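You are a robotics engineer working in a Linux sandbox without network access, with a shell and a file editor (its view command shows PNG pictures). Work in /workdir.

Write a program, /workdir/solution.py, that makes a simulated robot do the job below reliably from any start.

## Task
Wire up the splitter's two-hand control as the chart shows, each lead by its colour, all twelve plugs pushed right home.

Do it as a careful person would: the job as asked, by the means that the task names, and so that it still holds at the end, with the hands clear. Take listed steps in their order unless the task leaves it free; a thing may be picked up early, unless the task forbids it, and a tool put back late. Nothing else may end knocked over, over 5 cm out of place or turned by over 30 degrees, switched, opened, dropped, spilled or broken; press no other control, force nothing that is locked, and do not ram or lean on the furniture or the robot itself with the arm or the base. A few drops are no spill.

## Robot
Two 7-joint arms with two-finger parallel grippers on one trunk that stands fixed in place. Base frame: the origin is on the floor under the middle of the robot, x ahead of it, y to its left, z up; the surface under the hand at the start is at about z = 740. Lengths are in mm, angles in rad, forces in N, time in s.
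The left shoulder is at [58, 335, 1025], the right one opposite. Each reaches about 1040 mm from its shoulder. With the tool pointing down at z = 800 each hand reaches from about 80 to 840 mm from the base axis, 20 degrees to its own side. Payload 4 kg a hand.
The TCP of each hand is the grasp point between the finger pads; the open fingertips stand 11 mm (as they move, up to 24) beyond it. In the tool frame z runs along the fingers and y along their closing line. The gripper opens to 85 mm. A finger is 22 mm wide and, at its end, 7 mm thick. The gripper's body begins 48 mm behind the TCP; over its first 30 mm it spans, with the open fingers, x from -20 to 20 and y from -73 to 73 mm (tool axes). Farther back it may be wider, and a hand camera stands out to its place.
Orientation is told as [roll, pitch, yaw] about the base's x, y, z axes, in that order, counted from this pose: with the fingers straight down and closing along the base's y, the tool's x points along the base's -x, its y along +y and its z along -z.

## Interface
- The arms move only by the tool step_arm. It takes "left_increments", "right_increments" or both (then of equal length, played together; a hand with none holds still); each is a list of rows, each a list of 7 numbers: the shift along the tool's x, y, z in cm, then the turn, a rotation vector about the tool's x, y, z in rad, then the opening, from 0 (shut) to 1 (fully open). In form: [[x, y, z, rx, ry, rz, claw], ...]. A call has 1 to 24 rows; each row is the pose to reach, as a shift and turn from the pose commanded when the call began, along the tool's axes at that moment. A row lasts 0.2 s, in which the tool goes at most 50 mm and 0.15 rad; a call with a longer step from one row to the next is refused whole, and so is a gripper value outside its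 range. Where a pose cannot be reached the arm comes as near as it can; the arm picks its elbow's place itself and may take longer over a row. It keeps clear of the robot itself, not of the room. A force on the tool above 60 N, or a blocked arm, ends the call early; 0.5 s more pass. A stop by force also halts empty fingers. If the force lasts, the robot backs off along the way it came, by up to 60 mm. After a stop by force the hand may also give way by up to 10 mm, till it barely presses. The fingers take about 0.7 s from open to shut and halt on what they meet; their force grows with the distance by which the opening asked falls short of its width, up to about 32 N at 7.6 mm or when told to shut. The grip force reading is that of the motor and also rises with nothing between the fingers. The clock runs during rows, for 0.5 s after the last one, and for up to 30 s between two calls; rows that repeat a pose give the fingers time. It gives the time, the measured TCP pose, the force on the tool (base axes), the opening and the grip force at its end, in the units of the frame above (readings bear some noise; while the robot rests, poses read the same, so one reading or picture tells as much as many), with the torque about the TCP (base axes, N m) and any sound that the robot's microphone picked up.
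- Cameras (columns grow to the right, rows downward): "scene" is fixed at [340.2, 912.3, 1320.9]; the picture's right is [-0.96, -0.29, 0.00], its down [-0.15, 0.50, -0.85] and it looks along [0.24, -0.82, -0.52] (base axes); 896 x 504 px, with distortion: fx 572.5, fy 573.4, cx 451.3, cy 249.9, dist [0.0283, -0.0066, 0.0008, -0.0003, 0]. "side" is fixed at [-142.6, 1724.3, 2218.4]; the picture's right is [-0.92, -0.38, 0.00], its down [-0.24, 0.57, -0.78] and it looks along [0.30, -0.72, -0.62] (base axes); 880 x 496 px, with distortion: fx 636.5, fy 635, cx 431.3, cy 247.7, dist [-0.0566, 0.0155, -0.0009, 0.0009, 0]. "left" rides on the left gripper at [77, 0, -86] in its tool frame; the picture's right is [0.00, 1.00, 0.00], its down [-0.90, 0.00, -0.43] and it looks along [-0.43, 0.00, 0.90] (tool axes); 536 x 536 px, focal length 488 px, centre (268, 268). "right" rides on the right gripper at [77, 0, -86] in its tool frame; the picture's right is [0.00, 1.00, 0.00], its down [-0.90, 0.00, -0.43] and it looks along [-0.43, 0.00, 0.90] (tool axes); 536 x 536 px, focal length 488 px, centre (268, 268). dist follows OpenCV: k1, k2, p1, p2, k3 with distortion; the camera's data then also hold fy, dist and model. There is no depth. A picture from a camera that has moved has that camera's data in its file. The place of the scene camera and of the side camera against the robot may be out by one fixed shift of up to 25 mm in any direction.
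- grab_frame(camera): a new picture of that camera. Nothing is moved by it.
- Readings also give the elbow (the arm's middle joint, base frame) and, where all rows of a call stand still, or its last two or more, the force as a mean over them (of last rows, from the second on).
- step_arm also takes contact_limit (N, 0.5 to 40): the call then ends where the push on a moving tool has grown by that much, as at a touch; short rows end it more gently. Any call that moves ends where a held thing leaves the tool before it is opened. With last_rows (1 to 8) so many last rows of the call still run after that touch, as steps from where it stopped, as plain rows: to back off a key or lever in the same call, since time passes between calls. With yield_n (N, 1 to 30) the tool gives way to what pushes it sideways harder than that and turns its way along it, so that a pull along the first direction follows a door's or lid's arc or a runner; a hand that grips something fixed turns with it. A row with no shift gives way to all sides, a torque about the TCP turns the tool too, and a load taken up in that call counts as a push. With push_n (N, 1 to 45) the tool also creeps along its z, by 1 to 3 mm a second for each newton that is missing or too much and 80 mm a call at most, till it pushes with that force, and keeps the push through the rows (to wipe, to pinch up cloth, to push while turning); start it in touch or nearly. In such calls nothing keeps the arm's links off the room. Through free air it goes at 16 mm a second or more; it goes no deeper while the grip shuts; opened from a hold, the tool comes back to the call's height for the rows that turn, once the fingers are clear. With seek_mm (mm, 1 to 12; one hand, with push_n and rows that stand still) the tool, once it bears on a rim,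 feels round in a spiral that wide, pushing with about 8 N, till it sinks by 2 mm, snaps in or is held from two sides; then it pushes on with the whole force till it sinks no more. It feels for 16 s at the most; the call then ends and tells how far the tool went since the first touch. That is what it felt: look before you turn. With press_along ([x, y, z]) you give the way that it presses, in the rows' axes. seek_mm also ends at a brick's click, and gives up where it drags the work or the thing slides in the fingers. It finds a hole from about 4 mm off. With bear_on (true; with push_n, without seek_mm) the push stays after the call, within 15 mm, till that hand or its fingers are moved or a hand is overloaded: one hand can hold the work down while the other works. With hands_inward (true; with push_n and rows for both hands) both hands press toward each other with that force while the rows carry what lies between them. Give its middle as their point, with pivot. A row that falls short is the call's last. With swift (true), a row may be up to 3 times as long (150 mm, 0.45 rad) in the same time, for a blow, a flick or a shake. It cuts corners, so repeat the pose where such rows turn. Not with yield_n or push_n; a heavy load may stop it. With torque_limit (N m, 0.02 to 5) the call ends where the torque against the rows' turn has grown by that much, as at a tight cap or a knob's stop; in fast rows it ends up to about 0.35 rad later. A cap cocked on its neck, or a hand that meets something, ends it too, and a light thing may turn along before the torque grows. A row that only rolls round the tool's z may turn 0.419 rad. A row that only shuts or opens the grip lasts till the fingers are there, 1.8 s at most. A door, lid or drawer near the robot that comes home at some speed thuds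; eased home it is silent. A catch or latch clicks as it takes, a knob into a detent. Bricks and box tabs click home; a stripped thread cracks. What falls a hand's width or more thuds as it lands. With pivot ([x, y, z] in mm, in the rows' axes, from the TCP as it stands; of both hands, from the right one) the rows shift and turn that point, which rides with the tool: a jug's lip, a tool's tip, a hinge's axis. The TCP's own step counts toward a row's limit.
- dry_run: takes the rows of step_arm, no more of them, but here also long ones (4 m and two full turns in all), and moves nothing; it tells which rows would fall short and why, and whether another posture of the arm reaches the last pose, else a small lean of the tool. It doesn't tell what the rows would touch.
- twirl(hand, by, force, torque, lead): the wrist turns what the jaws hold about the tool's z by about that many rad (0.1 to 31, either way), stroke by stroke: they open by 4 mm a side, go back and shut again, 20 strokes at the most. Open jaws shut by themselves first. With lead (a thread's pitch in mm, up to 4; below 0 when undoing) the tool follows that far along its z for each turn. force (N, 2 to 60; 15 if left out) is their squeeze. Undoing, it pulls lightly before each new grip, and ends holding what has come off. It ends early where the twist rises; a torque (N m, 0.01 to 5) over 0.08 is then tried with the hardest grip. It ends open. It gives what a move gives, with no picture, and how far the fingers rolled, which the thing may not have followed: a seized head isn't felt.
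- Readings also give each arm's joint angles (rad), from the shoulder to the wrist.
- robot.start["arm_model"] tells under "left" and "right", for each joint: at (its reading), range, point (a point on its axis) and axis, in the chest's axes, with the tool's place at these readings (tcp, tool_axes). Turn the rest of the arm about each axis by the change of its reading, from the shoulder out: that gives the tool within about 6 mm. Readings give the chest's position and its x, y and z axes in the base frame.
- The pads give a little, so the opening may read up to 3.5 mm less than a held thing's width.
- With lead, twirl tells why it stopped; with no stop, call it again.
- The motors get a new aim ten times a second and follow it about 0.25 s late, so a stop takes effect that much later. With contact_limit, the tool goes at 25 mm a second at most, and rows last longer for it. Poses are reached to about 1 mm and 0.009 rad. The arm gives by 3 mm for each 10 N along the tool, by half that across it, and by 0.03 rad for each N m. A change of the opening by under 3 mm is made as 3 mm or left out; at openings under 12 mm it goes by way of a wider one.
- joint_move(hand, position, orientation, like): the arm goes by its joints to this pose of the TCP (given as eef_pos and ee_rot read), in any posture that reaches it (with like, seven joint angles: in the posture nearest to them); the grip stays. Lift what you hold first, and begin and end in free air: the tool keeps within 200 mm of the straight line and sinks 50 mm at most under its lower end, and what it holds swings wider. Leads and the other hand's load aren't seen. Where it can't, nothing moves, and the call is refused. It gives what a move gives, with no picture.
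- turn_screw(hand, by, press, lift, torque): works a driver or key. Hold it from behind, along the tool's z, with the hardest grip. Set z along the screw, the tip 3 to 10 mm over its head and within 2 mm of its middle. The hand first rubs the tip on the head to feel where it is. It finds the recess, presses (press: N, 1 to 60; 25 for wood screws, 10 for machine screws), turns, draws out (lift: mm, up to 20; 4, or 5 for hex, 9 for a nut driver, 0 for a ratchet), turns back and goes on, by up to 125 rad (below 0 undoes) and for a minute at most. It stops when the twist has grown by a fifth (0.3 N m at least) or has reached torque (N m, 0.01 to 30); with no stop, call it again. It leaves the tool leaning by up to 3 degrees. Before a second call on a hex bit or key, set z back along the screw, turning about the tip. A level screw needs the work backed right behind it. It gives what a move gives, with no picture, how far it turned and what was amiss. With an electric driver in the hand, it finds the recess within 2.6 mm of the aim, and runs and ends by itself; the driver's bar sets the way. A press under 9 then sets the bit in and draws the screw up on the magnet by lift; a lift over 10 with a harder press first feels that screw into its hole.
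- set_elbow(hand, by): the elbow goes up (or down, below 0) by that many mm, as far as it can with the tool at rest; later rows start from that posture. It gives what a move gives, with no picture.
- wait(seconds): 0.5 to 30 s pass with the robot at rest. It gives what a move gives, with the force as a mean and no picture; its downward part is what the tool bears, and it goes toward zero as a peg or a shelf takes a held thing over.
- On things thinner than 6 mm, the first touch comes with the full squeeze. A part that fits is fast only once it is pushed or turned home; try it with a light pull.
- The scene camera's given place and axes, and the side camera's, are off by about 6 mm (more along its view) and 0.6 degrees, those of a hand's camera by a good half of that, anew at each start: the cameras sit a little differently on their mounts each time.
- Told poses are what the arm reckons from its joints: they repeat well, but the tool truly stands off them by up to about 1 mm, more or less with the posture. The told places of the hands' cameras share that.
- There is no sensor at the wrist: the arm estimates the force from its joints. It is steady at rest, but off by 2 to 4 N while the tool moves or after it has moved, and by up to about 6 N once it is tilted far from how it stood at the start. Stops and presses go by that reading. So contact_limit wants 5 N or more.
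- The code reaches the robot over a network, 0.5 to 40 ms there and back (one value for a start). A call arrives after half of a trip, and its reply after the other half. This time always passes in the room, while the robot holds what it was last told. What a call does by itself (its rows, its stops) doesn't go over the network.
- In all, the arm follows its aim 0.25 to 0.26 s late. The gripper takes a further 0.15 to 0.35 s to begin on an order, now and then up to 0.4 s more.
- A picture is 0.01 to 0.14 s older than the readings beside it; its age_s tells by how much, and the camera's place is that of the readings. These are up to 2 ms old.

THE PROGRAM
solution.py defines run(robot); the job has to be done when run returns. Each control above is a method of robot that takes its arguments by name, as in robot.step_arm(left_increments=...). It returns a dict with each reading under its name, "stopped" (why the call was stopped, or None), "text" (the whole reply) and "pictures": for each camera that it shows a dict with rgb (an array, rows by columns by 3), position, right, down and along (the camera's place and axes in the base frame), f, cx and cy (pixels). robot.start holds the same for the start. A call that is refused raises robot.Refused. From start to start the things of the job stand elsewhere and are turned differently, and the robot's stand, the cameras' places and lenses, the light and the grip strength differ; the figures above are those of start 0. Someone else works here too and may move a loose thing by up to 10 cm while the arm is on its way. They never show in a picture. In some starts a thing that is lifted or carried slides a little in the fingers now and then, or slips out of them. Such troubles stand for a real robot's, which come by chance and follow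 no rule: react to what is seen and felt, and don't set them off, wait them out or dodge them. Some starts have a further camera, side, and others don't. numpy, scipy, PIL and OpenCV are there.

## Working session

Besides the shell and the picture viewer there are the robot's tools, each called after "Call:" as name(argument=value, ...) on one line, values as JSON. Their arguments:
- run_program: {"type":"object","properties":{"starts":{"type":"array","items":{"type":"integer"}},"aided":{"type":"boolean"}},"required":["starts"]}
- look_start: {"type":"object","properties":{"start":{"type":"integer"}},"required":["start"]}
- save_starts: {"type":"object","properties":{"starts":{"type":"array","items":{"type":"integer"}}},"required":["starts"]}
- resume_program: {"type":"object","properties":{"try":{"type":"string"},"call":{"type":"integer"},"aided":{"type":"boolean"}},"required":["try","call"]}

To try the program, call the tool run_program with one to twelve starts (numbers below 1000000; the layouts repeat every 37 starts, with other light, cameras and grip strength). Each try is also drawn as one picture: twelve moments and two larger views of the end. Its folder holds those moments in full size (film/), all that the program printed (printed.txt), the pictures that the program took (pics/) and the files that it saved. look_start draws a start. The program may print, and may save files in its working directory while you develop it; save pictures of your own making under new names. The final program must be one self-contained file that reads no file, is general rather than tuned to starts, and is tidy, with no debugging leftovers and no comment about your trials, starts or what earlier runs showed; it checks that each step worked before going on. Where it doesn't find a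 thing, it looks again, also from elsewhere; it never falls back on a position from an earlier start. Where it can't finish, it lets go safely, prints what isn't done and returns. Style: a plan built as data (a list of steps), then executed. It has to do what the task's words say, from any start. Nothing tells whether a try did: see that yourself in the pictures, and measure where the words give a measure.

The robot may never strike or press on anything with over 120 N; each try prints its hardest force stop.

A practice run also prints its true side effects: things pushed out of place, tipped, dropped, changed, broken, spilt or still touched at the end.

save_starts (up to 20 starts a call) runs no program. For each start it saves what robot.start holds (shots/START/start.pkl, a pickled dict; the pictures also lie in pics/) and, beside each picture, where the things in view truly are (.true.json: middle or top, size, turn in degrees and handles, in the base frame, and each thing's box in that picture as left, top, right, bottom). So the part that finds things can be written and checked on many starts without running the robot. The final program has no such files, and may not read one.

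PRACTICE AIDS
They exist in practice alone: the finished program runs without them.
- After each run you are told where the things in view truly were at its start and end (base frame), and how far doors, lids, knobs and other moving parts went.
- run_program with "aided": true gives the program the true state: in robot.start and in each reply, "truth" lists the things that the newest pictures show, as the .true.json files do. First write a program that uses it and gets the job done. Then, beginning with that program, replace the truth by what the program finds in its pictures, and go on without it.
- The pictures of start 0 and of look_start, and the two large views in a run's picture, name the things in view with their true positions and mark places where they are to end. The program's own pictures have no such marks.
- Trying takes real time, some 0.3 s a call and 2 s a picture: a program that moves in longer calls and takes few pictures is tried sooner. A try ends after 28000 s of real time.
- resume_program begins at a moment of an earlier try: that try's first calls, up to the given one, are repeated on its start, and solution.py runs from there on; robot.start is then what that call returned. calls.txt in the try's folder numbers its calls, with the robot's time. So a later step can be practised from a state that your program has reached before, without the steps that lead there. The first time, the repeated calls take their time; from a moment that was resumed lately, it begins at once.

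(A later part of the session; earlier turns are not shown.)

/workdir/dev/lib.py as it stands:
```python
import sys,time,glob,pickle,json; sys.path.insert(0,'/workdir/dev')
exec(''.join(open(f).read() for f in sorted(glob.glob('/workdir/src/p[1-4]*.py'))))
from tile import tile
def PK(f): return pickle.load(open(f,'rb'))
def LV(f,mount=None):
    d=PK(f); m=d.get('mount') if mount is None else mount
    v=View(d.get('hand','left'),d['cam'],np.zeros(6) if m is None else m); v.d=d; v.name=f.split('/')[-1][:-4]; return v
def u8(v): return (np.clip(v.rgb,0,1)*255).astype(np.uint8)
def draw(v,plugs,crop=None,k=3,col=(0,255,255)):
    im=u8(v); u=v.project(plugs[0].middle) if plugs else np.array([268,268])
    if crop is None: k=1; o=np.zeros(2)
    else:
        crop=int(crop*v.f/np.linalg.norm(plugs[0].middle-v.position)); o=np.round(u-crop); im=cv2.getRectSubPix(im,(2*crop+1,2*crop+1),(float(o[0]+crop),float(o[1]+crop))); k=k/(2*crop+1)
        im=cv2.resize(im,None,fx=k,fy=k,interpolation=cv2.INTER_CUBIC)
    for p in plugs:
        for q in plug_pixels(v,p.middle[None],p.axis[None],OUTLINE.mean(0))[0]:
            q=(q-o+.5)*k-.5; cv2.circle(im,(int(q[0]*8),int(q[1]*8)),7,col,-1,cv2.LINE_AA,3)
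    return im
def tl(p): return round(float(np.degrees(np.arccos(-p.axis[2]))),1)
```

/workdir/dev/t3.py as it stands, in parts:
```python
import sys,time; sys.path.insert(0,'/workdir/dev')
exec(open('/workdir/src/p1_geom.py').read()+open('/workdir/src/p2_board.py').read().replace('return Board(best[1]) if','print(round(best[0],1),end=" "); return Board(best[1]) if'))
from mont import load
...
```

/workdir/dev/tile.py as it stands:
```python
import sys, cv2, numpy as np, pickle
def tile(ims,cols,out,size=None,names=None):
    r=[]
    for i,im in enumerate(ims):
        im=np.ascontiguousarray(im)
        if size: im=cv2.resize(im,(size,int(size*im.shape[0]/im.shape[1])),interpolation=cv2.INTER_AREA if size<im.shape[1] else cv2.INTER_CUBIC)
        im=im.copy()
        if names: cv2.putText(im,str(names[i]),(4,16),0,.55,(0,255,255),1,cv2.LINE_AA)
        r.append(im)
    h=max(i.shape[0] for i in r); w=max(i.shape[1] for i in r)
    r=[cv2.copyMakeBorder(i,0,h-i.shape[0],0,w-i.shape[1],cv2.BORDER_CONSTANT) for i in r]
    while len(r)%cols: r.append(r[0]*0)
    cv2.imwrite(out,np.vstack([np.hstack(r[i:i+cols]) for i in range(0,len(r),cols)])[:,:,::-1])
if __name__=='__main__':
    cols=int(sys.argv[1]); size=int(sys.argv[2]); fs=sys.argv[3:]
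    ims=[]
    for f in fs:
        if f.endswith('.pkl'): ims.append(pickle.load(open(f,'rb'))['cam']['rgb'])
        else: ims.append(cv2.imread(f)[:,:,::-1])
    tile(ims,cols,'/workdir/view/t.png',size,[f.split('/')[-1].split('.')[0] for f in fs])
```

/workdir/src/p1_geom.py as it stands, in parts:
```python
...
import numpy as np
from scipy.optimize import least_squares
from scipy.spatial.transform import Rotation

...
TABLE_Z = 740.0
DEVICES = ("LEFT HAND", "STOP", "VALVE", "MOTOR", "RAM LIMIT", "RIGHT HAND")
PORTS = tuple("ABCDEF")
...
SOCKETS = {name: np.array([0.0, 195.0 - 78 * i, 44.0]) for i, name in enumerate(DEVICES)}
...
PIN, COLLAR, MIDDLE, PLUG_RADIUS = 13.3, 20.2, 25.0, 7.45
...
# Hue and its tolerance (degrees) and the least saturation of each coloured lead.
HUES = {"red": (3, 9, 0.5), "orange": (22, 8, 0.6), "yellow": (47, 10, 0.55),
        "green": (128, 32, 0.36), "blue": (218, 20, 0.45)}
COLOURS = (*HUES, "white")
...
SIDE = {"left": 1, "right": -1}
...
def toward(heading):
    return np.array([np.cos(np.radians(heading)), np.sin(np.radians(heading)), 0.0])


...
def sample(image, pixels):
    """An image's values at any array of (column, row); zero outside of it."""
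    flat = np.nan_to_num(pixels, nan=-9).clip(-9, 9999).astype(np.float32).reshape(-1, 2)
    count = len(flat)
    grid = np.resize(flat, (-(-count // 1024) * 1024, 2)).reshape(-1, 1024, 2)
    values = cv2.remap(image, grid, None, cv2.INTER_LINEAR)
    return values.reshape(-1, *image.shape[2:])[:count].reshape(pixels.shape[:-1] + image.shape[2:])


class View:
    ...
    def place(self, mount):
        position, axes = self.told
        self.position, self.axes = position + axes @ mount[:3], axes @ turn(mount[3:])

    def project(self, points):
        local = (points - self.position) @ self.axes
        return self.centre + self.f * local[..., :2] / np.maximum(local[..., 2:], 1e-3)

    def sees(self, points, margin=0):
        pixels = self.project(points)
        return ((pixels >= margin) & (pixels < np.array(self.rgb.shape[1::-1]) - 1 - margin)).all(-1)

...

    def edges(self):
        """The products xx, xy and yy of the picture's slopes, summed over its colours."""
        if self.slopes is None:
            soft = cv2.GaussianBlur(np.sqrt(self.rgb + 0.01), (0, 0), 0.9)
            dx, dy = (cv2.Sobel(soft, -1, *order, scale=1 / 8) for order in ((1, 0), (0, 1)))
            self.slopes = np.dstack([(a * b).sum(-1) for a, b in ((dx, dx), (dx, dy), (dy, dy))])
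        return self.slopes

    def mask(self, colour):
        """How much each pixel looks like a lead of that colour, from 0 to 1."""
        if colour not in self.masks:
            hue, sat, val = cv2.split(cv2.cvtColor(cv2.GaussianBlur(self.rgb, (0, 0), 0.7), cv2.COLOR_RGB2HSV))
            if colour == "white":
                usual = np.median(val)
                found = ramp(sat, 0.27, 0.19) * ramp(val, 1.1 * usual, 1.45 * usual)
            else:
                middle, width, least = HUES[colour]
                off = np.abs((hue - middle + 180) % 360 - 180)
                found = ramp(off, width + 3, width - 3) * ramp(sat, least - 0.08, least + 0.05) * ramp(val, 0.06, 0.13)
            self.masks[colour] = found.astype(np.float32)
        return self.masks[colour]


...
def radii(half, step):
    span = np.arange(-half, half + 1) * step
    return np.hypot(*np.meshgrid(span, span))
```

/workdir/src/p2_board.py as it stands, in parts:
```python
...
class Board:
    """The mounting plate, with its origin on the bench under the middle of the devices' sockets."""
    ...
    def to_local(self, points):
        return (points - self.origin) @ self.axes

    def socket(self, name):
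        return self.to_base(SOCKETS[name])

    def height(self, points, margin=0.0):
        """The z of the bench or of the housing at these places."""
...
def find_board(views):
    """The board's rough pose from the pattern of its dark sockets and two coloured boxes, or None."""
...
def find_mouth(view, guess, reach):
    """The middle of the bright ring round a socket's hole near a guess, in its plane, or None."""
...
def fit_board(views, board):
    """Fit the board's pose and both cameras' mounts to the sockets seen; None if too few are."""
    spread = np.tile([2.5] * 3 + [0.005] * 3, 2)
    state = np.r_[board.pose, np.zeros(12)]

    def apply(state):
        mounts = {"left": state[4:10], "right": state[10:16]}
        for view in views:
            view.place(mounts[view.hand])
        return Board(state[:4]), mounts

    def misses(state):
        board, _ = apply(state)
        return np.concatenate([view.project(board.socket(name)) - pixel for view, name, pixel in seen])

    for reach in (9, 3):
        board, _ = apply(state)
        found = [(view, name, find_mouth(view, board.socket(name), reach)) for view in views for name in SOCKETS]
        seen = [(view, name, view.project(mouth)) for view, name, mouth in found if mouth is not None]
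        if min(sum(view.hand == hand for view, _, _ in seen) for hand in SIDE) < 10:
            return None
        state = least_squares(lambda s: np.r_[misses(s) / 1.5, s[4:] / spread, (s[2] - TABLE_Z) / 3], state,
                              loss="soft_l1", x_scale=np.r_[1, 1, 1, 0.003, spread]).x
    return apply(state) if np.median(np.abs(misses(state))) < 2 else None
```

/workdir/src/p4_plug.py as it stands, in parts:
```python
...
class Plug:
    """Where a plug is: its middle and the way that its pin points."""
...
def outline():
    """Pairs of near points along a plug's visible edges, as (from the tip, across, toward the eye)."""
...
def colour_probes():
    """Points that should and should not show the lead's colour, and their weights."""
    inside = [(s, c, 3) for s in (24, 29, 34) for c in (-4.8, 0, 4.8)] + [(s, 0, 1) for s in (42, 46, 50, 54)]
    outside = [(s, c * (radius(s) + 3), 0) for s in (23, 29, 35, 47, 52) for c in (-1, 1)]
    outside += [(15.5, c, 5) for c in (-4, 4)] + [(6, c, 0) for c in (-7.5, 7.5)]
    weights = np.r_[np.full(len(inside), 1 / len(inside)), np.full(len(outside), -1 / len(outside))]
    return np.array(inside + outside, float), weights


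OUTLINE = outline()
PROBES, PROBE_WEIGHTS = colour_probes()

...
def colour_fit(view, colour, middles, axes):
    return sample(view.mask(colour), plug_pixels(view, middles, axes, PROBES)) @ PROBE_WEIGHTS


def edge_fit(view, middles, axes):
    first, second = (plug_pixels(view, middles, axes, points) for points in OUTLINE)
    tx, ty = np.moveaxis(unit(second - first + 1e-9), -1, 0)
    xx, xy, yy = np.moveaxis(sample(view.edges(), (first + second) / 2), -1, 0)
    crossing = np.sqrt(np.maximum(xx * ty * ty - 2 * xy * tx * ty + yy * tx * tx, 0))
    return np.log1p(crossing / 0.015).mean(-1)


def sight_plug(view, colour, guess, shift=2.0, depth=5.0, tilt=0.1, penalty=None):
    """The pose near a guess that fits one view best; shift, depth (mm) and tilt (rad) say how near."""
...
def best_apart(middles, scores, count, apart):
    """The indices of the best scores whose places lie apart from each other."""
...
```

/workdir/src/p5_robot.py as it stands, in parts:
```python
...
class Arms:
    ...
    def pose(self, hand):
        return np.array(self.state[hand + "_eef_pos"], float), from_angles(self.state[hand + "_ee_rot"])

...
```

View /workdir/view/t.png

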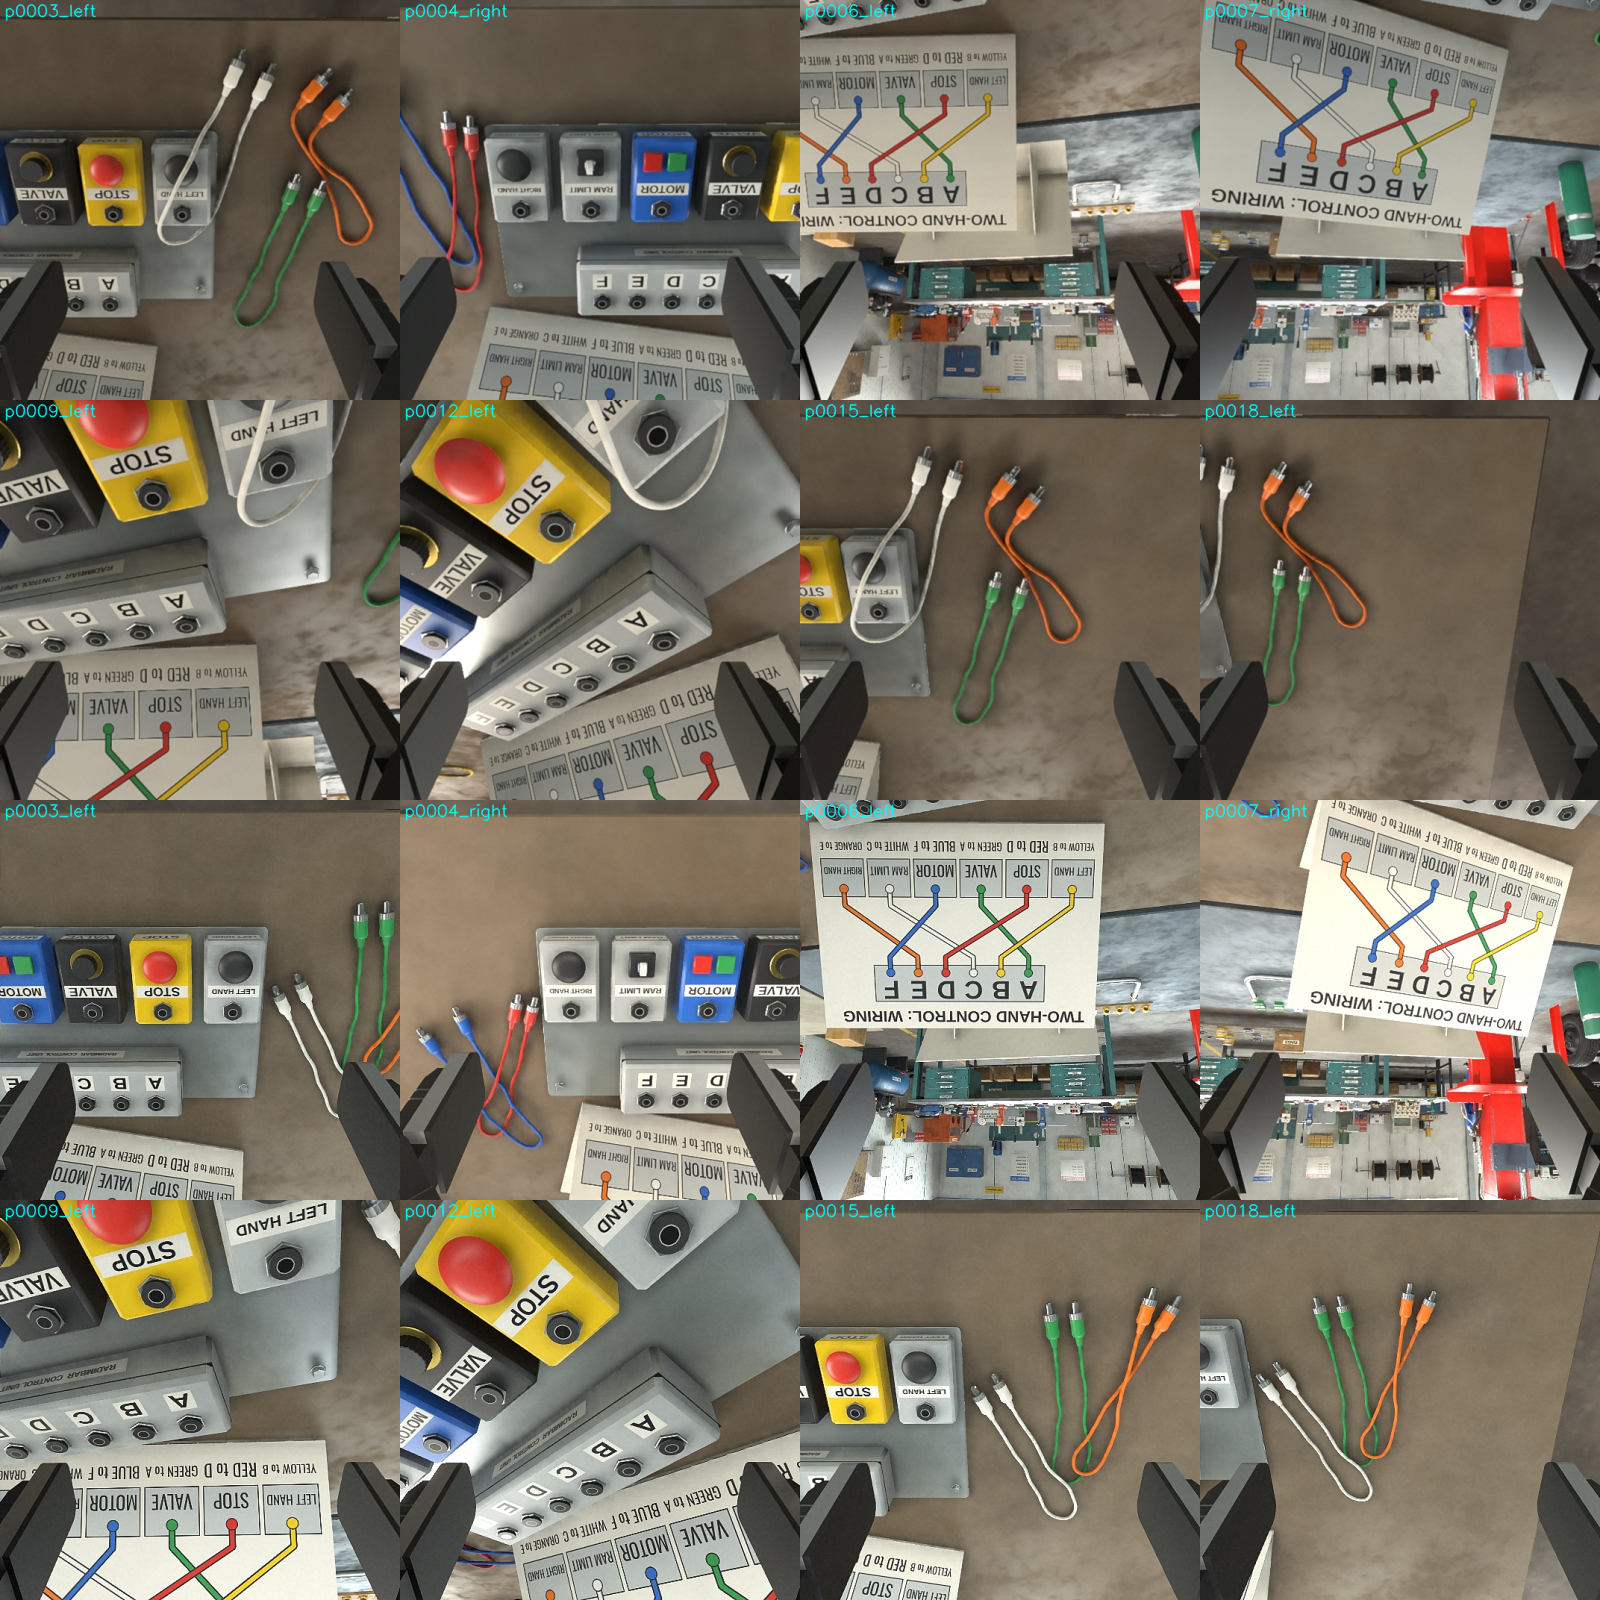

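```bash
cd /workdir && python - <<'E'
import re
s=open('src/p1_geom.py').read()
s=s.replace("from scipy.optimize import least_squares\n","from scipy.optimize import least_squares, linear_sum_assignment\n")
s=s.replace('''    def sees(self, points''','''    def on_level(self, pixels, z):
        """Where the rays of these pixels meet a level plane."""
        rays = np.concatenate([(pixels - self.centre) / self.f, np.ones_like(pixels[..., :1])], -1) @ self.axes.T
        return self.position + rays * (z - self.position[2]) / np.minimum(rays[..., 2:], -1e-3)

    def sees(self, points''')
s+='''

def peaks(scores, count, apart):
    """The (row, column) of an image's highest places that lie apart from each other."""
    scores, found = scores.copy(), []
    for _ in range(count):
        row, column = np.unravel_index(scores.argmax(), scores.shape)
        found.append((row, column))
        cv2.circle(scores, (int(column), int(row)), int(apart), -9, -1)
    return found
'''
open('src/p1_geom.py','w').write(s)
E
cat > src/p3_chart.py <<'E'


# ------------------------------------------------------------------ reading the chart


def dot_maps(view):
    """For each colour, how much each pixel looks like the middle of a dot on the chart."""
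    r = radii(12, 1.0)
    inner, rim, outer = ((part / part.sum()).astype(np.float32) for part in (r <= 4, (r > 4.5) & (r < 7), r > 8.5))
    gray = np.log(view.gray() + 0.05)
    maps = {colour: cv2.filter2D(view.mask(colour), -1, inner - outer) for colour in HUES}
    maps["white"] = np.clip(2 * cv2.filter2D(gray, -1, inner - rim), 0, 0.5)
    return maps


def dot_rows(view):
    """Rows of six evenly spaced dots, best first, as (score, distance, colours from left to right)."""
    maps, level = dot_maps(view), TABLE_Z + 130
    dots = [view.on_level(np.array(peak[::-1], float), level) for colour in HUES for peak in peaks(maps[colour], 6, 14)]
    rows = np.array([a + np.outer(np.arange(6) - i, b - a) / (j - i) for a, b in permutations(dots, 2)
                     if 40 < a[1] - b[1] < 600 and abs(a[0] - b[0]) < 0.6 * (a[1] - b[1])
                     for i, j in combinations(range(6), 2) if j - i > 1]).reshape(-1, 6, 3)
    matches = np.stack([sample(maps[colour], view.project(rows)) for colour in COLOURS], -1)
    found = []
    for row, match in zip(rows, matches):
        slots, colours = linear_sum_assignment(match, maximize=True)
        picked = match[slots, colours]
        if picked[colours != COLOURS.index("white")].min() > 0.3:
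            found.append((picked.sum(), row[:, 0].mean(), [COLOURS[k] for k in colours]))
    return sorted(found, reverse=True)


def read_chart(view):
    """The device and the port of each colour, or None; the chart's lower row of dots are the devices."""
    rows = dot_rows(view)
    others = [row for row in rows if abs(row[1] - rows[0][1]) > 90]
    if not others:
        return None
    (_, _, devices), (_, _, ports) = sorted([rows[0], others[0]], key=lambda row: row[1])
    return {colour: (DEVICES[devices.index(colour)], PORTS[ports.index(colour)]) for colour in COLOURS}
E
sed -i '1i from itertools import combinations, permutations\n' src/p1_geom.py
cat > dev/t4.py <<'E'
from lib import *
for d in sorted(glob.glob('/workdir/runs/010_*')):
    out=[]
    for n in (6,7):
        v=LV(glob.glob(f'{d}/p{n:04d}_*.pkl')[0]); t=time.time(); r=read_chart(v); rows=dot_rows(v)
        out.append((r and ''.join(r[c][0][0]+r[c][1] for c in COLOURS), rows and round(float(rows[0][0]),2), round(time.time()-t,1)))
    vs=[LV(glob.glob(f'{d}/p{n:04d}_*.pkl')[0]) for n in (3,4,9,10,12,13)]
    b=find_board(vs[:2]); t=time.time(); r=fit_board(vs,b)
    print(d[-8:],out)
    if r:
        b2,m=r; n=sum(find_mouth(v,b2.socket(k),3) is not None for v in vs for k in SOCKETS)
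        res=[np.linalg.norm(mm-b2.socket(k)) for v in vs for k in SOCKETS for mm in [find_mouth(v,b2.socket(k),3)] if mm is not None]
        print('    ',b2.pose.round(2)[:3],round(b2.heading,2),n,np.percentile(res,[50,90,100]).round(2),[np.r_[m[h][:3].round(1),np.degrees(m[h][3:]).round(2)].tolist() for h in SIDE],round(time.time()-t,1))
    else: print('    fail')
E
python dev/t4.py
```

```text
0_start1 [('SDRELBVAMFRC', 5.19, 0.2), (None, 5.22, 0.2)]
     [532.72 -49.84 739.06] 0.02 44 [0.35 0.75 1.06] [[-2.8, -2.5, 2.3, 0.1, 0.16, 0.23], [-1.1, 7.2, 1.8, 0.02, 0.27, -0.11]] 0.9
_start11 [('SDRELBVAMFRC', 5.21, 0.2), (None, 5.24, 0.2)]
     [532.07 100.68 740.38] 0.27 48 [0.56 0.94 2.02] [[3.2, -0.2, 3.8, 0.0, 0.31, 0.23], [-2.3, -0.8, -1.4, -0.1, -0.11, -0.18]] 0.9
_start15 [(None, 5.15, 0.2), ('SDRELBVAMFRC', 5.23, 0.2)]
     [582.55 -49.91 738.8 ] 0.31 48 [0.43 0.9  1.12] [[1.2, 0.8, -0.0, -0.19, 0.32, -0.13], [3.2, -0.7, -6.2, -0.09, 0.22, -0.17]] 1.0
_start18 [(None, 5.08, 0.2), ('SDRELBVAMFRC', 5.18, 0.2)]
     [533.66   0.92 737.79] -0.03 43 [0.5  0.75 1.12] [[1.8, -1.3, -6.8, 0.15, 0.11, 0.06], [-2.6, -1.9, -2.4, 0.25, -0.11, -0.01]] 0.9
0_start2 [(None, 5.23, 0.2), ('SDRELBVAMFRC', 5.21, 0.2)]
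     [583.41 -50.78 738.47] 0.05 47 [0.35 0.9  1.12] [[1.4, -0.6, -2.1, 0.18, 0.13, 0.11], [2.2, 2.1, 7.3, -0.05, -0.03, 0.16]] 1.0
_start22 [('SDRELBVAMFRC', 5.21, 0.2), ('SDRELBVAMFRC', 5.2, 0.2)]
     [532.6   49.01 739.84] 0.03 47 [0.35 0.56 1.03] [[1.0, 3.2, 0.1, -0.31, 0.15, 0.46], [-2.2, 0.6, 9.0, -0.21, -0.1, 0.06]] 0.8
_start26 [('SDRELBVAMFRC', 5.22, 0.2), ('SDRELBVAMFRC', 5.1, 0.2)]
     [ 5.8218e+02 -6.7000e-01  7.3836e+02] -0.07 47 [0.35 0.79 1.12] [[-1.3, -0.8, 6.5, -0.02, -0.04, 0.19], [-2.3, 1.3, -4.6, -0.08, -0.08, -0.11]] 0.8
0_start3 [('SDRELBVAMFRC', 5.21, 0.2), ('SDRELBVAMFRC', 5.2, 0.2)]
     [5.3219e+02 1.4000e-01 7.3971e+02] 0.13 44 [0.71 1.12 1.68] [[-1.3, 2.5, 4.2, -0.15, 0.07, -0.0], [-2.2, 1.0, 3.6, 0.32, -0.3, -0.38]] 0.8
_start33 [('SDRELBVAMFRC', 5.24, 0.2), ('SDRELBVAMFRC', 5.19, 0.2)]
     [583.74  49.68 738.32] -0.24 46 [0.25 0.56 1.27] [[-0.7, 0.9, 9.2, 0.31, -0.05, 0.32], [-3.2, 1.2, -2.3, -0.36, 0.04, -0.1]] 1.0
_start34 [(None, 4.83, 0.2), ('SDRELBVAMFRC', 5.2, 0.2)]
     [531.66 -50.24 739.58] 0.18 46 [0.35 0.73 1.25] [[0.3, -1.3, 0.6, -0.32, -0.03, -0.06], [-1.5, -1.1, -1.6, 0.03, 0.15, -0.21]] 0.8
0_start5 [('SDRELBVAMFRC', 5.19, 0.2), ('SDRELBVAMFRC', 5.08, 0.2)]
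     [532.22  50.32 740.15] -0.1 46 [0.53 1.01 1.46] [[2.0, 1.7, 2.5, -0.2, 0.12, 0.17], [0.4, 2.8, 7.1, -0.17, 0.08, -0.12]] 0.8
0_start8 [('SDRELBVAMFRC', 5.22, 0.2), (None, 4.95, 0.2)]
     [532.54  50.03 738.47] -0.03 49 [0.25 0.5  0.79] [[0.1, -1.2, -7.2, -0.36, -0.49, 0.01], [-0.2, 1.3, 0.0, -0.13, 0.05, -0.18]] 0.8
```

```bash
cd /workdir && sed -i 's/spread = np.tile(\[2.5\] \* 3 + \[0.005\] \* 3, 2)/spread = np.tile([2.5, 2.5, 6, 0.005, 0.005, 0.005], 2)/' src/p2_board.py && cat >> src/p4_plug.py <<'E'


def find_lying(view, colour, board, count=5):
    """What look like plugs of a colour that lie on the bench or on the board, best first."""
    rows, columns = np.mgrid[0:view.rgb.shape[0], 0:view.rgb.shape[1]]
    size = int(8 * view.f / (view.position[2] - TABLE_Z) * 0.85) | 1
    mask = view.mask(colour)
    blobs = cv2.blur(mask, (size, size)) - 0.8 * cv2.blur(mask, (4 * size + 1, 4 * size + 1))
    spots = np.array([peak[::-1] for peak in peaks(blobs, 60, 0.6 * size) if blobs[peak] > 0.25], float).reshape(-1, 2)
    bodies = view.on_level(spots, TABLE_Z + PLUG_RADIUS)
    raised = view.on_level(spots, TABLE_Z + PLUG_RADIUS + 40)
    bodies = np.where(board.height(raised)[:, None] > TABLE_Z + 20, raised, bodies)
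    bodies = bodies[(np.abs(bodies[:, 0] - 600) < 350) & (np.abs(bodies[:, 1]) < 850)]
    if not len(bodies):
        return []
    ways = np.array([toward(heading) for heading in range(0, 360, 12)])
    axes = np.tile(np.repeat(ways, 3, 0), (len(bodies), 1))
    middles = np.repeat(bodies, 3 * len(ways), 0) + axes * np.resize([1, 4.5, 8], len(axes))[:, None]
    scores = colour_fit(view, colour, middles, axes) + 0.5 * edge_fit(view, middles, axes)
    found = []
    for i in best_apart(middles, scores, count, 11):
        guess = Plug(middles[i], axes[i])
        found.append(sight_plug(view, colour, guess, penalty=lambda m, a: (
            ((m[:, 2] - guess.middle[2]) / 25) ** 2 + (a[:, 2] / 0.6) ** 2)))
    return sorted(found, key=lambda plug: -plug.score)
E
sed -i '/rows, columns = np.mgrid/d' src/p4_plug.py
cat > dev/t5.py <<'E'
from lib import *
import collections
G=collections.defaultdict(list);B=collections.defaultdict(list);ims=[];T=[]
CAL={}
for d in sorted(glob.glob('/workdir/runs/010_*')):
    vs=[LV(glob.glob(f'{d}/p{n:04d}_*.pkl')[0]) for n in (3,4,9,10,12,13)]
    b,m=fit_board(vs,find_board(vs[:2])); CAL[d]=(b.pose,m)
    for n in (15,16,18,19):
        v=LV(glob.glob(f'{d}/p{n:04d}_*.pkl')[0]); v.place(m[v.hand])
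        for c in COLOURS:
            t=time.time(); f=find_lying(v,c,b); T.append(time.time()-t)
            tr=[np.array(x['centre']) for x in v.d['truth'] if x['name']==c+' plug']
            if c=='blue':
                B[c]+= [round(p.score,2) for p in f[2:] ]; G[c]+=[round(p.score,2) for p in f[:2] if v.hand=='right']; continue
            for p in f:
                e=min([np.linalg.norm((p.middle-q)[:2]) for q in tr]+[99])
                if e>6: B[c].append(round(p.score,2)); 
                if e>6 and p.score>2.2: ims.append((draw(v,[p],45,150),f'{d[-2:]} {c[:2]} {p.score:.2f} {e:.0f}'))
            for q in tr:
                if not v.sees(q,30): continue
                near=[p for p in f if np.linalg.norm((p.middle-q)[:2])<6]
                G[c].append(round(near[0].score,2) if near else 0)
                if not near or near[0].score<2.2: ims.append((draw(v,near or [Plug(q,[1,0,0])],45,150,(255,0,255)),f'{d[-2:]} {c[:2]} miss {near[0].score if near else 0:.2f}'))
pickle.dump(CAL,open('/workdir/dev/cal.pkl','wb'))
for c in COLOURS: print(c,len(G[c]),np.percentile(G[c],[0,5,25,50,100]).round(2),'bad',np.sort(B[c])[-6:])
print(np.mean(T),len(ims))
if ims: tile([i for i,_ in ims[:40]],10,'/workdir/view/t.png',150,[n for _,n in ims])
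E
python dev/t5.py
```

```text
red 33 [0.   2.66 2.81 2.88 3.29] bad [2.82 2.86 2.86 2.86 2.87 3.02]
orange 39 [0.   0.   2.82 2.89 3.24] bad [2.7  2.74 2.75 2.75 2.81 2.93]
yellow 37 [0.   0.   2.72 2.98 3.31] bad [2.63 2.68 2.74 2.77 2.8  2.95]
green 48 [2.58 2.67 2.78 2.81 2.99] bad [2.48 2.59 2.73 2.77 2.81 2.88]
blue 48 [2.06 2.2  2.75 2.78 3.01] bad [2.79 2.81 2.81 2.89 2.89 2.92]
white 42 [0.   3.02 3.07 3.16 3.38] bad [2.83 2.83 2.9  2.93 3.01 3.07]
0.1903041253487269 215
```

View /workdir/view/t.png

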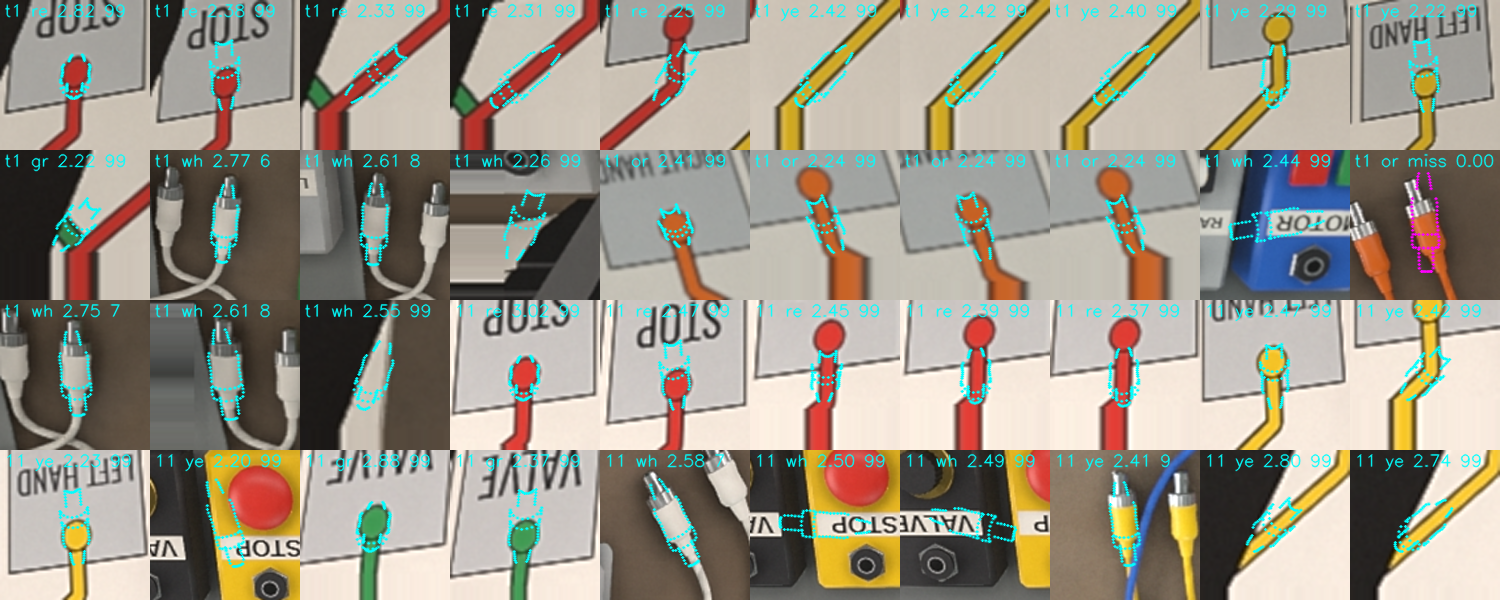

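```bash
cd /workdir && python - <<'E'
s=open('src/p1_geom.py').read()
old=s[s.index('    def edges(self):'):s.index('    def mask(self')]
new='''    def edges(self):
        """The products xx, xy and yy of the picture's slopes, scaled by the steepest slope close by."""
        if self.slopes is None:
            soft = cv2.GaussianBlur(np.sqrt(self.rgb + 0.01), (0, 0), 0.9)
            dx, dy = (cv2.Sobel(soft, -1, *order, scale=1 / 8) for order in ((1, 0), (0, 1)))
            slopes = np.dstack([(a * b).sum(-1) for a, b in ((dx, dx), (dx, dy), (dy, dy))])
            steepest = cv2.blur(cv2.dilate(np.sqrt(slopes[..., 0] + slopes[..., 2]), np.ones((3, 3))), (3, 3))
            self.slopes = slopes / (steepest[..., None] + 0.012) ** 2
        return self.slopes

'''
s=s.replace(old,new); open('src/p1_geom.py','w').write(s)
s=open('src/p4_plug.py').read()
s=s.replace('''    crossing = np.sqrt(np.maximum(xx * ty * ty - 2 * xy * tx * ty + yy * tx * tx, 0))
    return np.log1p(crossing / 0.015).mean(-1)
''','''    crossing = np.clip(xx * ty * ty - 2 * xy * tx * ty + yy * tx * tx, 0, xx + yy)
    return 2 * (np.sqrt(crossing) - 0.7 * np.sqrt(xx + yy - crossing + 1e-9)).mean(-1)
''')
s=s.replace('''outside += [(15.5, c, 5) for c in (-4, 4)] + [(6, c, 0) for c in (-7.5, 7.5)]''','''outside += [(16, c, 5) for c in (-4, 0, 4)] + [(6, c, 0) for c in (-7.5, 7.5)] + [(s, 0, 2) for s in (-4, 3, 8)]''')
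s=s.replace("bodies = bodies[(np.abs(bodies[:, 0] - 600) < 350) & (np.abs(bodies[:, 1]) < 850)]","""local = board.to_local(bodies)
    bodies = bodies[(bodies[:, 0] > 250) & (local[:, 0] < np.where(np.abs(local[:, 1]) < 330, 200, 330))]""")
s=s.replace("scores = colour_fit(view, colour, middles, axes) + 0.5 * edge_fit(view, middles, axes)\n    found = []","scores = colour_fit(view, colour, middles, axes) + 0.5 * edge_fit(view, middles, axes)\n    found = []")
open('src/p4_plug.py','w').write(s)
E
cat > dev/t5.py <<'E'
from lib import *
import collections
G=collections.defaultdict(list);B=collections.defaultdict(list);ims=[];T=[];TH=float(sys.argv[1])
CAL=PK('/workdir/dev/cal.pkl')
for d in sorted(glob.glob('/workdir/runs/010_*')):
    b,m=CAL[d]; b=Board(b)
    for n in (15,16,18,19):
        v=LV(glob.glob(f'{d}/p{n:04d}_*.pkl')[0]); v.place(m[v.hand])
        for c in COLOURS:
            t=time.time(); f=find_lying(v,c,b); T.append(time.time()-t)
            tr=[np.array(x['centre']) for x in v.d['truth'] if x['name']==c+' plug']
            if c=='blue':
                B[c]+= [round(p.score,2) for p in f[2:] ]; G[c]+=[round(p.score,2) for p in f[:2] if v.hand=='right']; continue
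            E=lambda p,q: np.linalg.norm(v.project(p.middle)-v.project(q))
            for p in f:
                e=min([E(p,q) for q in tr]+[99])
                if e>4: B[c].append(round(p.score,2)); 
                if e>4 and p.score>TH: ims.append((draw(v,[p],45,150),f'{d[-2:]} {c[:2]} {p.score:.2f} {e:.0f}'))
            for q in tr:
                if not v.sees(q,30): continue
                near=[p for p in f if E(p,q)<4]
                G[c].append(round(near[0].score,2) if near else 0)
                if not near or near[0].score<TH: ims.append((draw(v,near or [Plug(q,[1,0,0])],45,150,(255,0,255)),f'{d[-2:]} {c[:2]} miss {near[0].score if near else 0:.2f}'))
for c in COLOURS: print(c,len(G[c]),np.percentile(G[c],[0,5,25,50,100]).round(2),'bad',np.sort(B[c])[-6:])
print(np.mean(T),len(ims))
if ims: tile([i for i,_ in ims[:40]],10,'/workdir/view/t.png',150,[n for _,n in ims])
E
python dev/t5.py 1.6
```

```text
red 33 [0.   1.16 2.07 2.11 2.24] bad [1.38 1.38 1.4  1.42 1.43 1.58]
orange 39 [0.   0.   0.   2.07 2.22] bad [1.33 1.34 1.36 1.36 1.52 2.02]
yellow 37 [0.   0.   1.9  2.03 2.22] bad [1.4  1.4  1.4  1.42 1.45 1.46]
green 48 [1.84 1.92 2.   2.07 2.18] bad [1.25 1.26 1.26 1.27 1.28 1.3 ]
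blue 48 [1.33 1.8  2.01 2.08 2.18] bad [1.44 1.81 1.84 2.   2.04 2.07]
white 42 [0.   0.   2.01 2.07 2.22] bad [1.5  1.51 1.53 1.54 1.58 1.6 ]
0.18074150549040902 26
```

View /workdir/view/t.png

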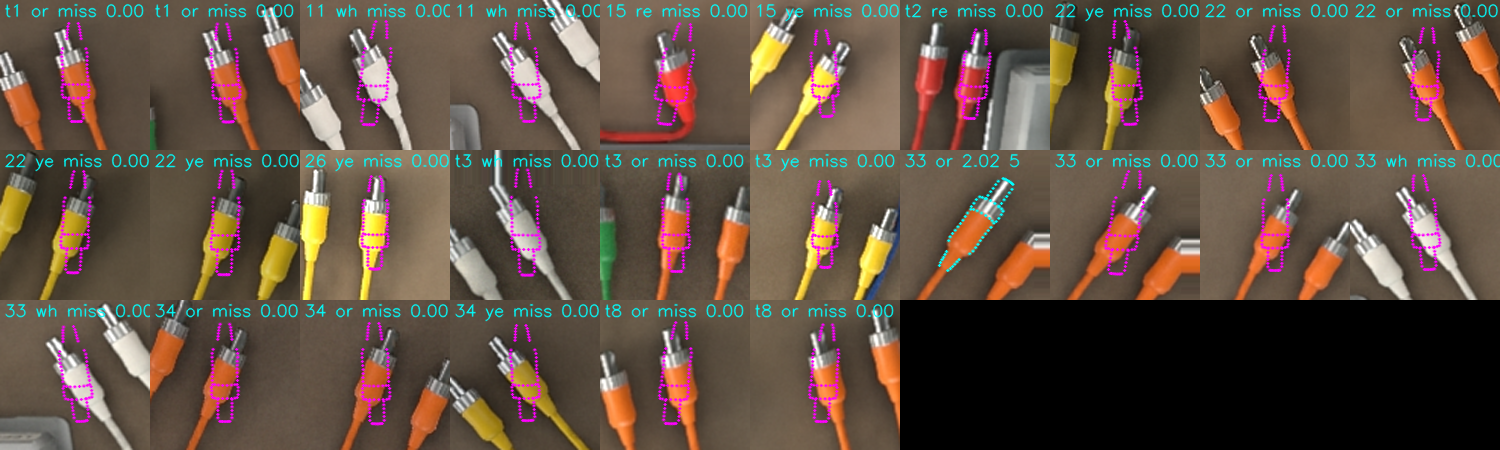

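```bash
cd /workdir && cat > dev/t6.py <<'E'
from lib import *
CAL=PK('/workdir/dev/cal.pkl'); d='/workdir/runs/010_start22'; b,m=CAL[d]; b=Board(b)
for n,c in ((15,'orange'),(18,'orange'),(16,'yellow'),(19,'yellow')):
    v=LV(glob.glob(f'{d}/p{n:04d}_*.pkl')[0]); v.place(m[v.hand])
    print([(x['centre'],v.project(np.array(x['centre'])).round()) for x in v.d['truth'] if x['name']==c+' plug'])
    print([(p.middle.round(),v.project(p.middle).round(),p.axis.round(2),round(p.score,2)) for p in find_lying(v,c,b)])
E
python dev/t6.py
```

```text
[([455.0, 519.0, 747.0], array([566., 110.])), ([472.0, 490.0, 747.0], array([524., 132.]))]
[(array([472., 489., 746.]), array([522., 133.]), array([-0.89, -0.46, -0.  ]), np.float64(1.92)), (array([472., 489., 746.]), array([522., 133.]), array([-0.89, -0.46, -0.  ]), np.float64(1.92)), (array([472., 489., 746.]), array([522., 133.]), array([-0.89, -0.46, -0.  ]), np.float64(1.92)), (array([487., 500., 747.]), array([533., 151.]), array([ 0.64,  0.77, -0.02]), np.float64(1.1)), (array([495., 500., 747.]), array([530., 161.]), array([ 0.8 ,  0.6 , -0.02]), np.float64(0.95))]
[([455.0, 519.0, 747.0], array([368., 107.])), ([472.0, 490.0, 747.0], array([333., 127.]))]
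[(array([571., 591., 747.]), array([432., 231.]), array([ 0.83,  0.56, -0.02]), np.float64(1.16)), (array([610., 618., 747.]), array([454., 268.]), array([-0.97, -0.25,  0.06]), np.float64(1.09)), (array([647., 619., 747.]), array([449., 300.]), array([ 1.  , -0.03,  0.04]), np.float64(1.02)), (array([642., 622., 747.]), array([452., 296.]), array([0.98, 0.19, 0.04]), np.float64(1.0)), (array([633., 625., 747.]), array([457., 288.]), array([-0.86,  0.5 ,  0.09]), np.float64(1.0))]
[([414.0, -373.0, 747.0], array([145.,  54.])), ([402.0, -405.0, 747.0], array([99., 36.]))]
[(array([ 403., -406.,  748.]), array([98., 37.]), array([-0.94,  0.33, -0.06]), np.float64(2.14)), (array([ 547., -416.,  747.]), array([113., 224.]), array([ 0.94, -0.32, -0.08]), np.float64(1.24)), (array([ 593., -429.,  747.]), array([105., 271.]), array([ 1.  , -0.06, -0.02]), np.float64(1.14)), (array([ 490., -432.,  747.]), array([ 82., 157.]), array([ 0.97, -0.24, -0.04]), np.float64(1.13)), (array([ 589., -428.,  747.]), array([106., 267.]), array([-0.8,  0.6,  0. ]), np.float64(1.12))]
[([414.0, -373.0, 747.0], array([341.,  53.])), ([402.0, -405.0, 747.0], array([302.,  36.]))]
[(array([ 579., -428.,  747.]), array([273., 240.]), array([-0.93,  0.36,  0.07]), np.float64(1.23)), (array([ 535., -412.,  747.]), array([290., 196.]), array([ 0.97, -0.22, -0.06]), np.float64(1.21)), (array([ 599., -433.,  747.]), array([267., 260.]), array([ 1.  , -0.09, -0.01]), np.float64(1.18)), (array([ 616., -459.,  748.]), array([241., 275.]), array([ 0.56, -0.83,  0.04]), np.float64(1.03)), (array([ 589., -479.,  748.]), array([220., 251.]), array([-0.91, -0.41, -0.01]), np.float64(1.01))]
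```

```bash
cd /workdir && python - <<'E'
s=open('src/p4_plug.py').read()
s=s[:s.index('def find_lying')]+'''def find_lying(view, colour, board):
    """The plugs of a colour that lie on the bench or on the board, best first."""
    size, mask = int(10 * view.f / (view.position[2] - TABLE_Z)) | 1, view.mask(colour)
    blobs = cv2.blur(mask, (size, size)) - 0.8 * cv2.blur(mask, (4 * size + 1, 4 * size + 1))
    stride = max(2, size // 4)
    spots = stride * np.argwhere(blobs[::stride, ::stride] > 0.3)[:, ::-1].astype(float)
    low, high = (view.on_level(spots, TABLE_Z + PLUG_RADIUS + z) for z in (0, 40))
    bodies = np.where(board.height(high)[:, None] > TABLE_Z + 20, high, low)
    back, across = np.abs(board.to_local(bodies)[:, :2] + [999, 0]).T - [[999], [0]]
    strengths = sample(blobs, spots) - 9.0 * ((bodies[:, 0] < 250) | (back > np.where(across < 330, 200, 330)))
    bodies = bodies[np.argsort(-strengths)[:min(500, (strengths > 0).sum())]]
    if not len(bodies):
        return []
    ways = np.array([toward(heading) for heading in range(0, 360, 12)])
    axes = np.tile(ways, (len(bodies), 1))
    middles = np.repeat(bodies, len(ways), 0) + 4.5 * axes
    scores = colour_fit(view, colour, middles, axes) + 0.3 * edge_fit(view, middles, axes)
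    found = []
    for i in best_apart(middles, scores, 7, 9):
        z = middles[i, 2]
        found.append(sight_plug(view, colour, Plug(middles[i], axes[i]),
                                penalty=lambda m, a: ((m[:, 2] - z) / 25) ** 2 + (a[:, 2] / 0.6) ** 2))
    found.sort(key=lambda plug: -plug.score)
    return [plug for k, plug in enumerate(found) if plug.score > GOOD_FIT
            and all(np.linalg.norm(plug.middle - better.middle) > 11 for better in found[:k])]
'''
s=s.replace("    back, across = np.abs(board.to_local(bodies)[:, :2] + [999, 0]).T - [[999], [0]]\n","    back, across, _ = board.to_local(bodies).T\n").replace("np.where(across < 330","np.where(abs(across) < 330")
s=s.replace("OUTLINE = outline()\n","GOOD_FIT = 1.45\nOUTLINE = outline()\n")
open('src/p4_plug.py','w').write(s)
E
python dev/t5.py 1.55
```

```text
Traceback (most recent call last):
  File "/workdir/dev/t5.py", line 10, in <module>
    t=time.time(); f=find_lying(v,c,b); T.append(time.time()-t)
                     ~~~~~~~~~~^^^^^^^
  File "<string>", line 431, in find_lying
  File "<string>", line 72, in sample
cv2.error: OpenCV(4.12.0) /io/opencv/modules/imgproc/src/imgwarp.cpp:1703: error: (-215:Assertion failed) !_map1.empty() in function 'remap'
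```

View /workdir/view/t.png

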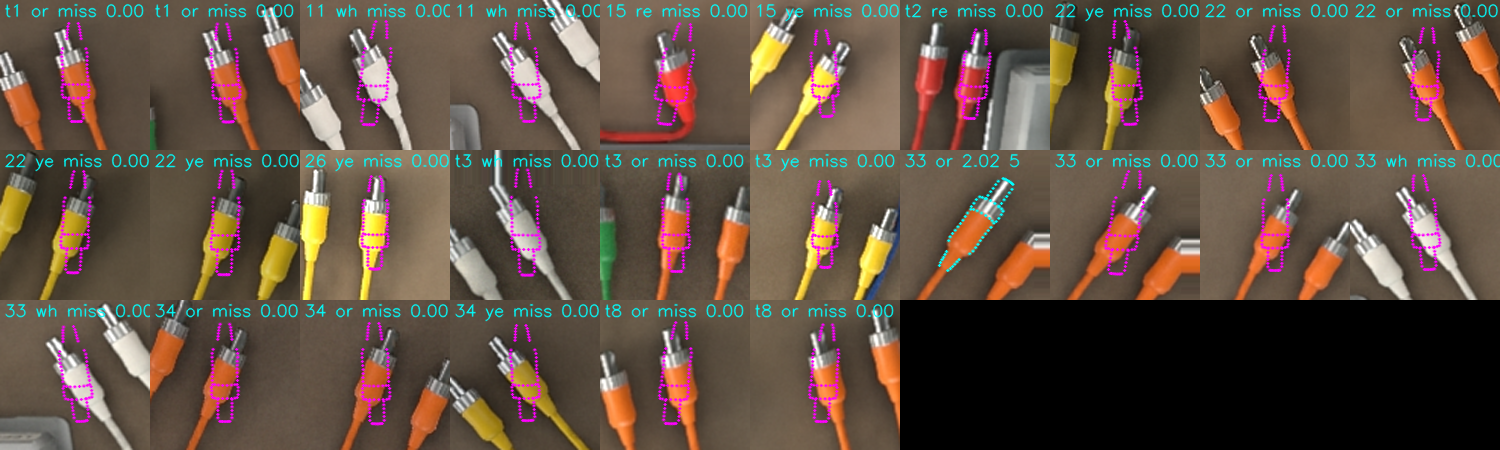

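```bash
cd /workdir && sed -i 's|grid = np.resize(flat, (-(-count // 1024) \* 1024, 2)).reshape(-1, 1024, 2)|grid = np.resize(flat, (count // 1024 + 1, 1024, 2))|' src/p1_geom.py && python dev/t5.py 1.55
```

```text
red 33 [1.93 1.98 2.08 2.11 2.24] bad [1.58]
orange 39 [0.   2.   2.06 2.1  2.22] bad [1.46 1.52 2.02]
yellow 37 [0.   1.52 1.97 2.06 2.22] bad [1.46 1.47 1.47]
green 48 [1.84 1.92 2.   2.07 2.18] bad []
blue 47 [1.74 1.82 2.01 2.08 2.18] bad []
white 42 [0.   1.95 2.02 2.07 2.22] bad [1.53 1.54 1.56 1.57 1.57 1.58]
0.31234705365366405 10
```

View /workdir/view/t.png

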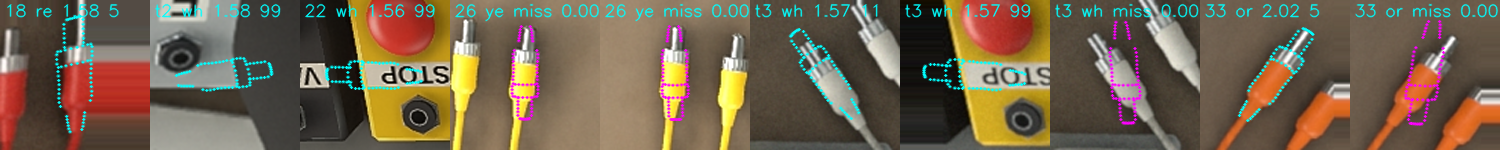

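```bash
cd /workdir && cat > dev/t6.py <<'E'
from lib import *
CAL=PK('/workdir/dev/cal.pkl'); d='/workdir/runs/010_start26'; b,m=CAL[d]; b=Board(b)
v=LV(glob.glob(f'{d}/p0019_*.pkl')[0]); v.place(m[v.hand])
hsv=cv2.cvtColor(cv2.GaussianBlur(v.rgb,(0,0),.7),cv2.COLOR_RGB2HSV)
for x in v.d['truth']:
    if x['name']=='yellow plug':
        u=v.project(np.array(x['centre'])+[5,0,0]).round().astype(int); print(hsv[u[1],u[0]-12:u[0]+13:2].T.round(2))
E
python dev/t6.py
sed -i 's/"yellow": (47, 10, 0.55)/"yellow": (51, 14, 0.5)/' src/p1_geom.py; sed -i 's/for i in best_apart(middles, scores, 7, 9):/for i in best_apart(middles + 5 * axes, scores, 9, 10):/; s/GOOD_FIT = 1.45/GOOD_FIT = 1.65/' src/p4_plug.py; python dev/t5.py 1.65; python dev/t4.py | grep start | cut -c1-120 | head -12
```

```text
[[34.8  51.99 59.4  59.93 59.83 59.02 55.36 51.12 48.25 46.16 38.87 31.28
  33.23]
 [ 0.44  0.67  0.57  0.47  0.59  0.74  0.82  0.85  0.86  0.72  0.56  0.32
   0.31]
 [ 0.39  0.59  0.99  1.    0.99  1.    1.    1.    0.98  0.83  0.37  0.36
   0.38]]
[[32.79 47.49 57.76 59.82 59.58 58.34 54.39 50.26 47.64 46.53 41.68 32.14
  30.33]
 [ 0.38  0.59  0.57  0.49  0.59  0.76  0.83  0.85  0.88  0.8   0.69  0.35
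   0.33]
 [ 0.51  0.61  0.99  1.    1.    1.    1.    1.    0.98  0.87  0.43  0.37
   0.38]]
red 33 [1.93 1.98 2.08 2.11 2.24] bad []
orange 39 [0.   2.   2.06 2.1  2.22] bad [2.02]
yellow 37 [1.92 1.95 2.04 2.12 2.24] bad []
green 48 [1.84 1.92 2.   2.07 2.18] bad []
blue 47 [1.74 1.82 2.01 2.08 2.18] bad []
white 42 [0.   1.95 2.02 2.07 2.22] bad []
0.46496104035112595 3
0_start1 [('SDRELBVAMFRC', 5.18, 0.2), (None, 5.22, 0.2)]
_start11 [('SDRELBVAMFRC', 5.2, 0.2), (None, 5.25, 0.2)]
_start15 [(None, 5.15, 0.2), ('SDRELBVAMFRC', 5.24, 0.2)]
_start18 [(None, 5.08, 0.2), ('SDRELBVAMFRC', 5.18, 0.2)]
0_start2 [(None, 5.22, 0.2), ('SDRELBVAMFRC', 5.21, 0.2)]
_start22 [(None, 5.21, 0.2), ('SDRELBVAMFRC', 5.19, 0.2)]
_start26 [('SDRELBVAMFRC', 5.22, 0.2), ('SDRELBVAMFRC', 5.13, 0.2)]
0_start3 [('SDRELBVAMFRC', 5.2, 0.2), ('SDRELBVAMFRC', 5.2, 0.2)]
_start33 [('SDRELBVAMFRC', 5.24, 0.2), ('SDRELBVAMFRC', 5.2, 0.2)]
_start34 [(None, 4.83, 0.2), ('SDRELBVAMFRC', 5.2, 0.2)]
0_start5 [('SDRELBVAMFRC', 5.19, 0.2), ('SDRELBVAMFRC', 5.1, 0.2)]
0_start8 [('SDRELBVAMFRC', 5.22, 0.2), (None, 5.0, 0.1)]
```

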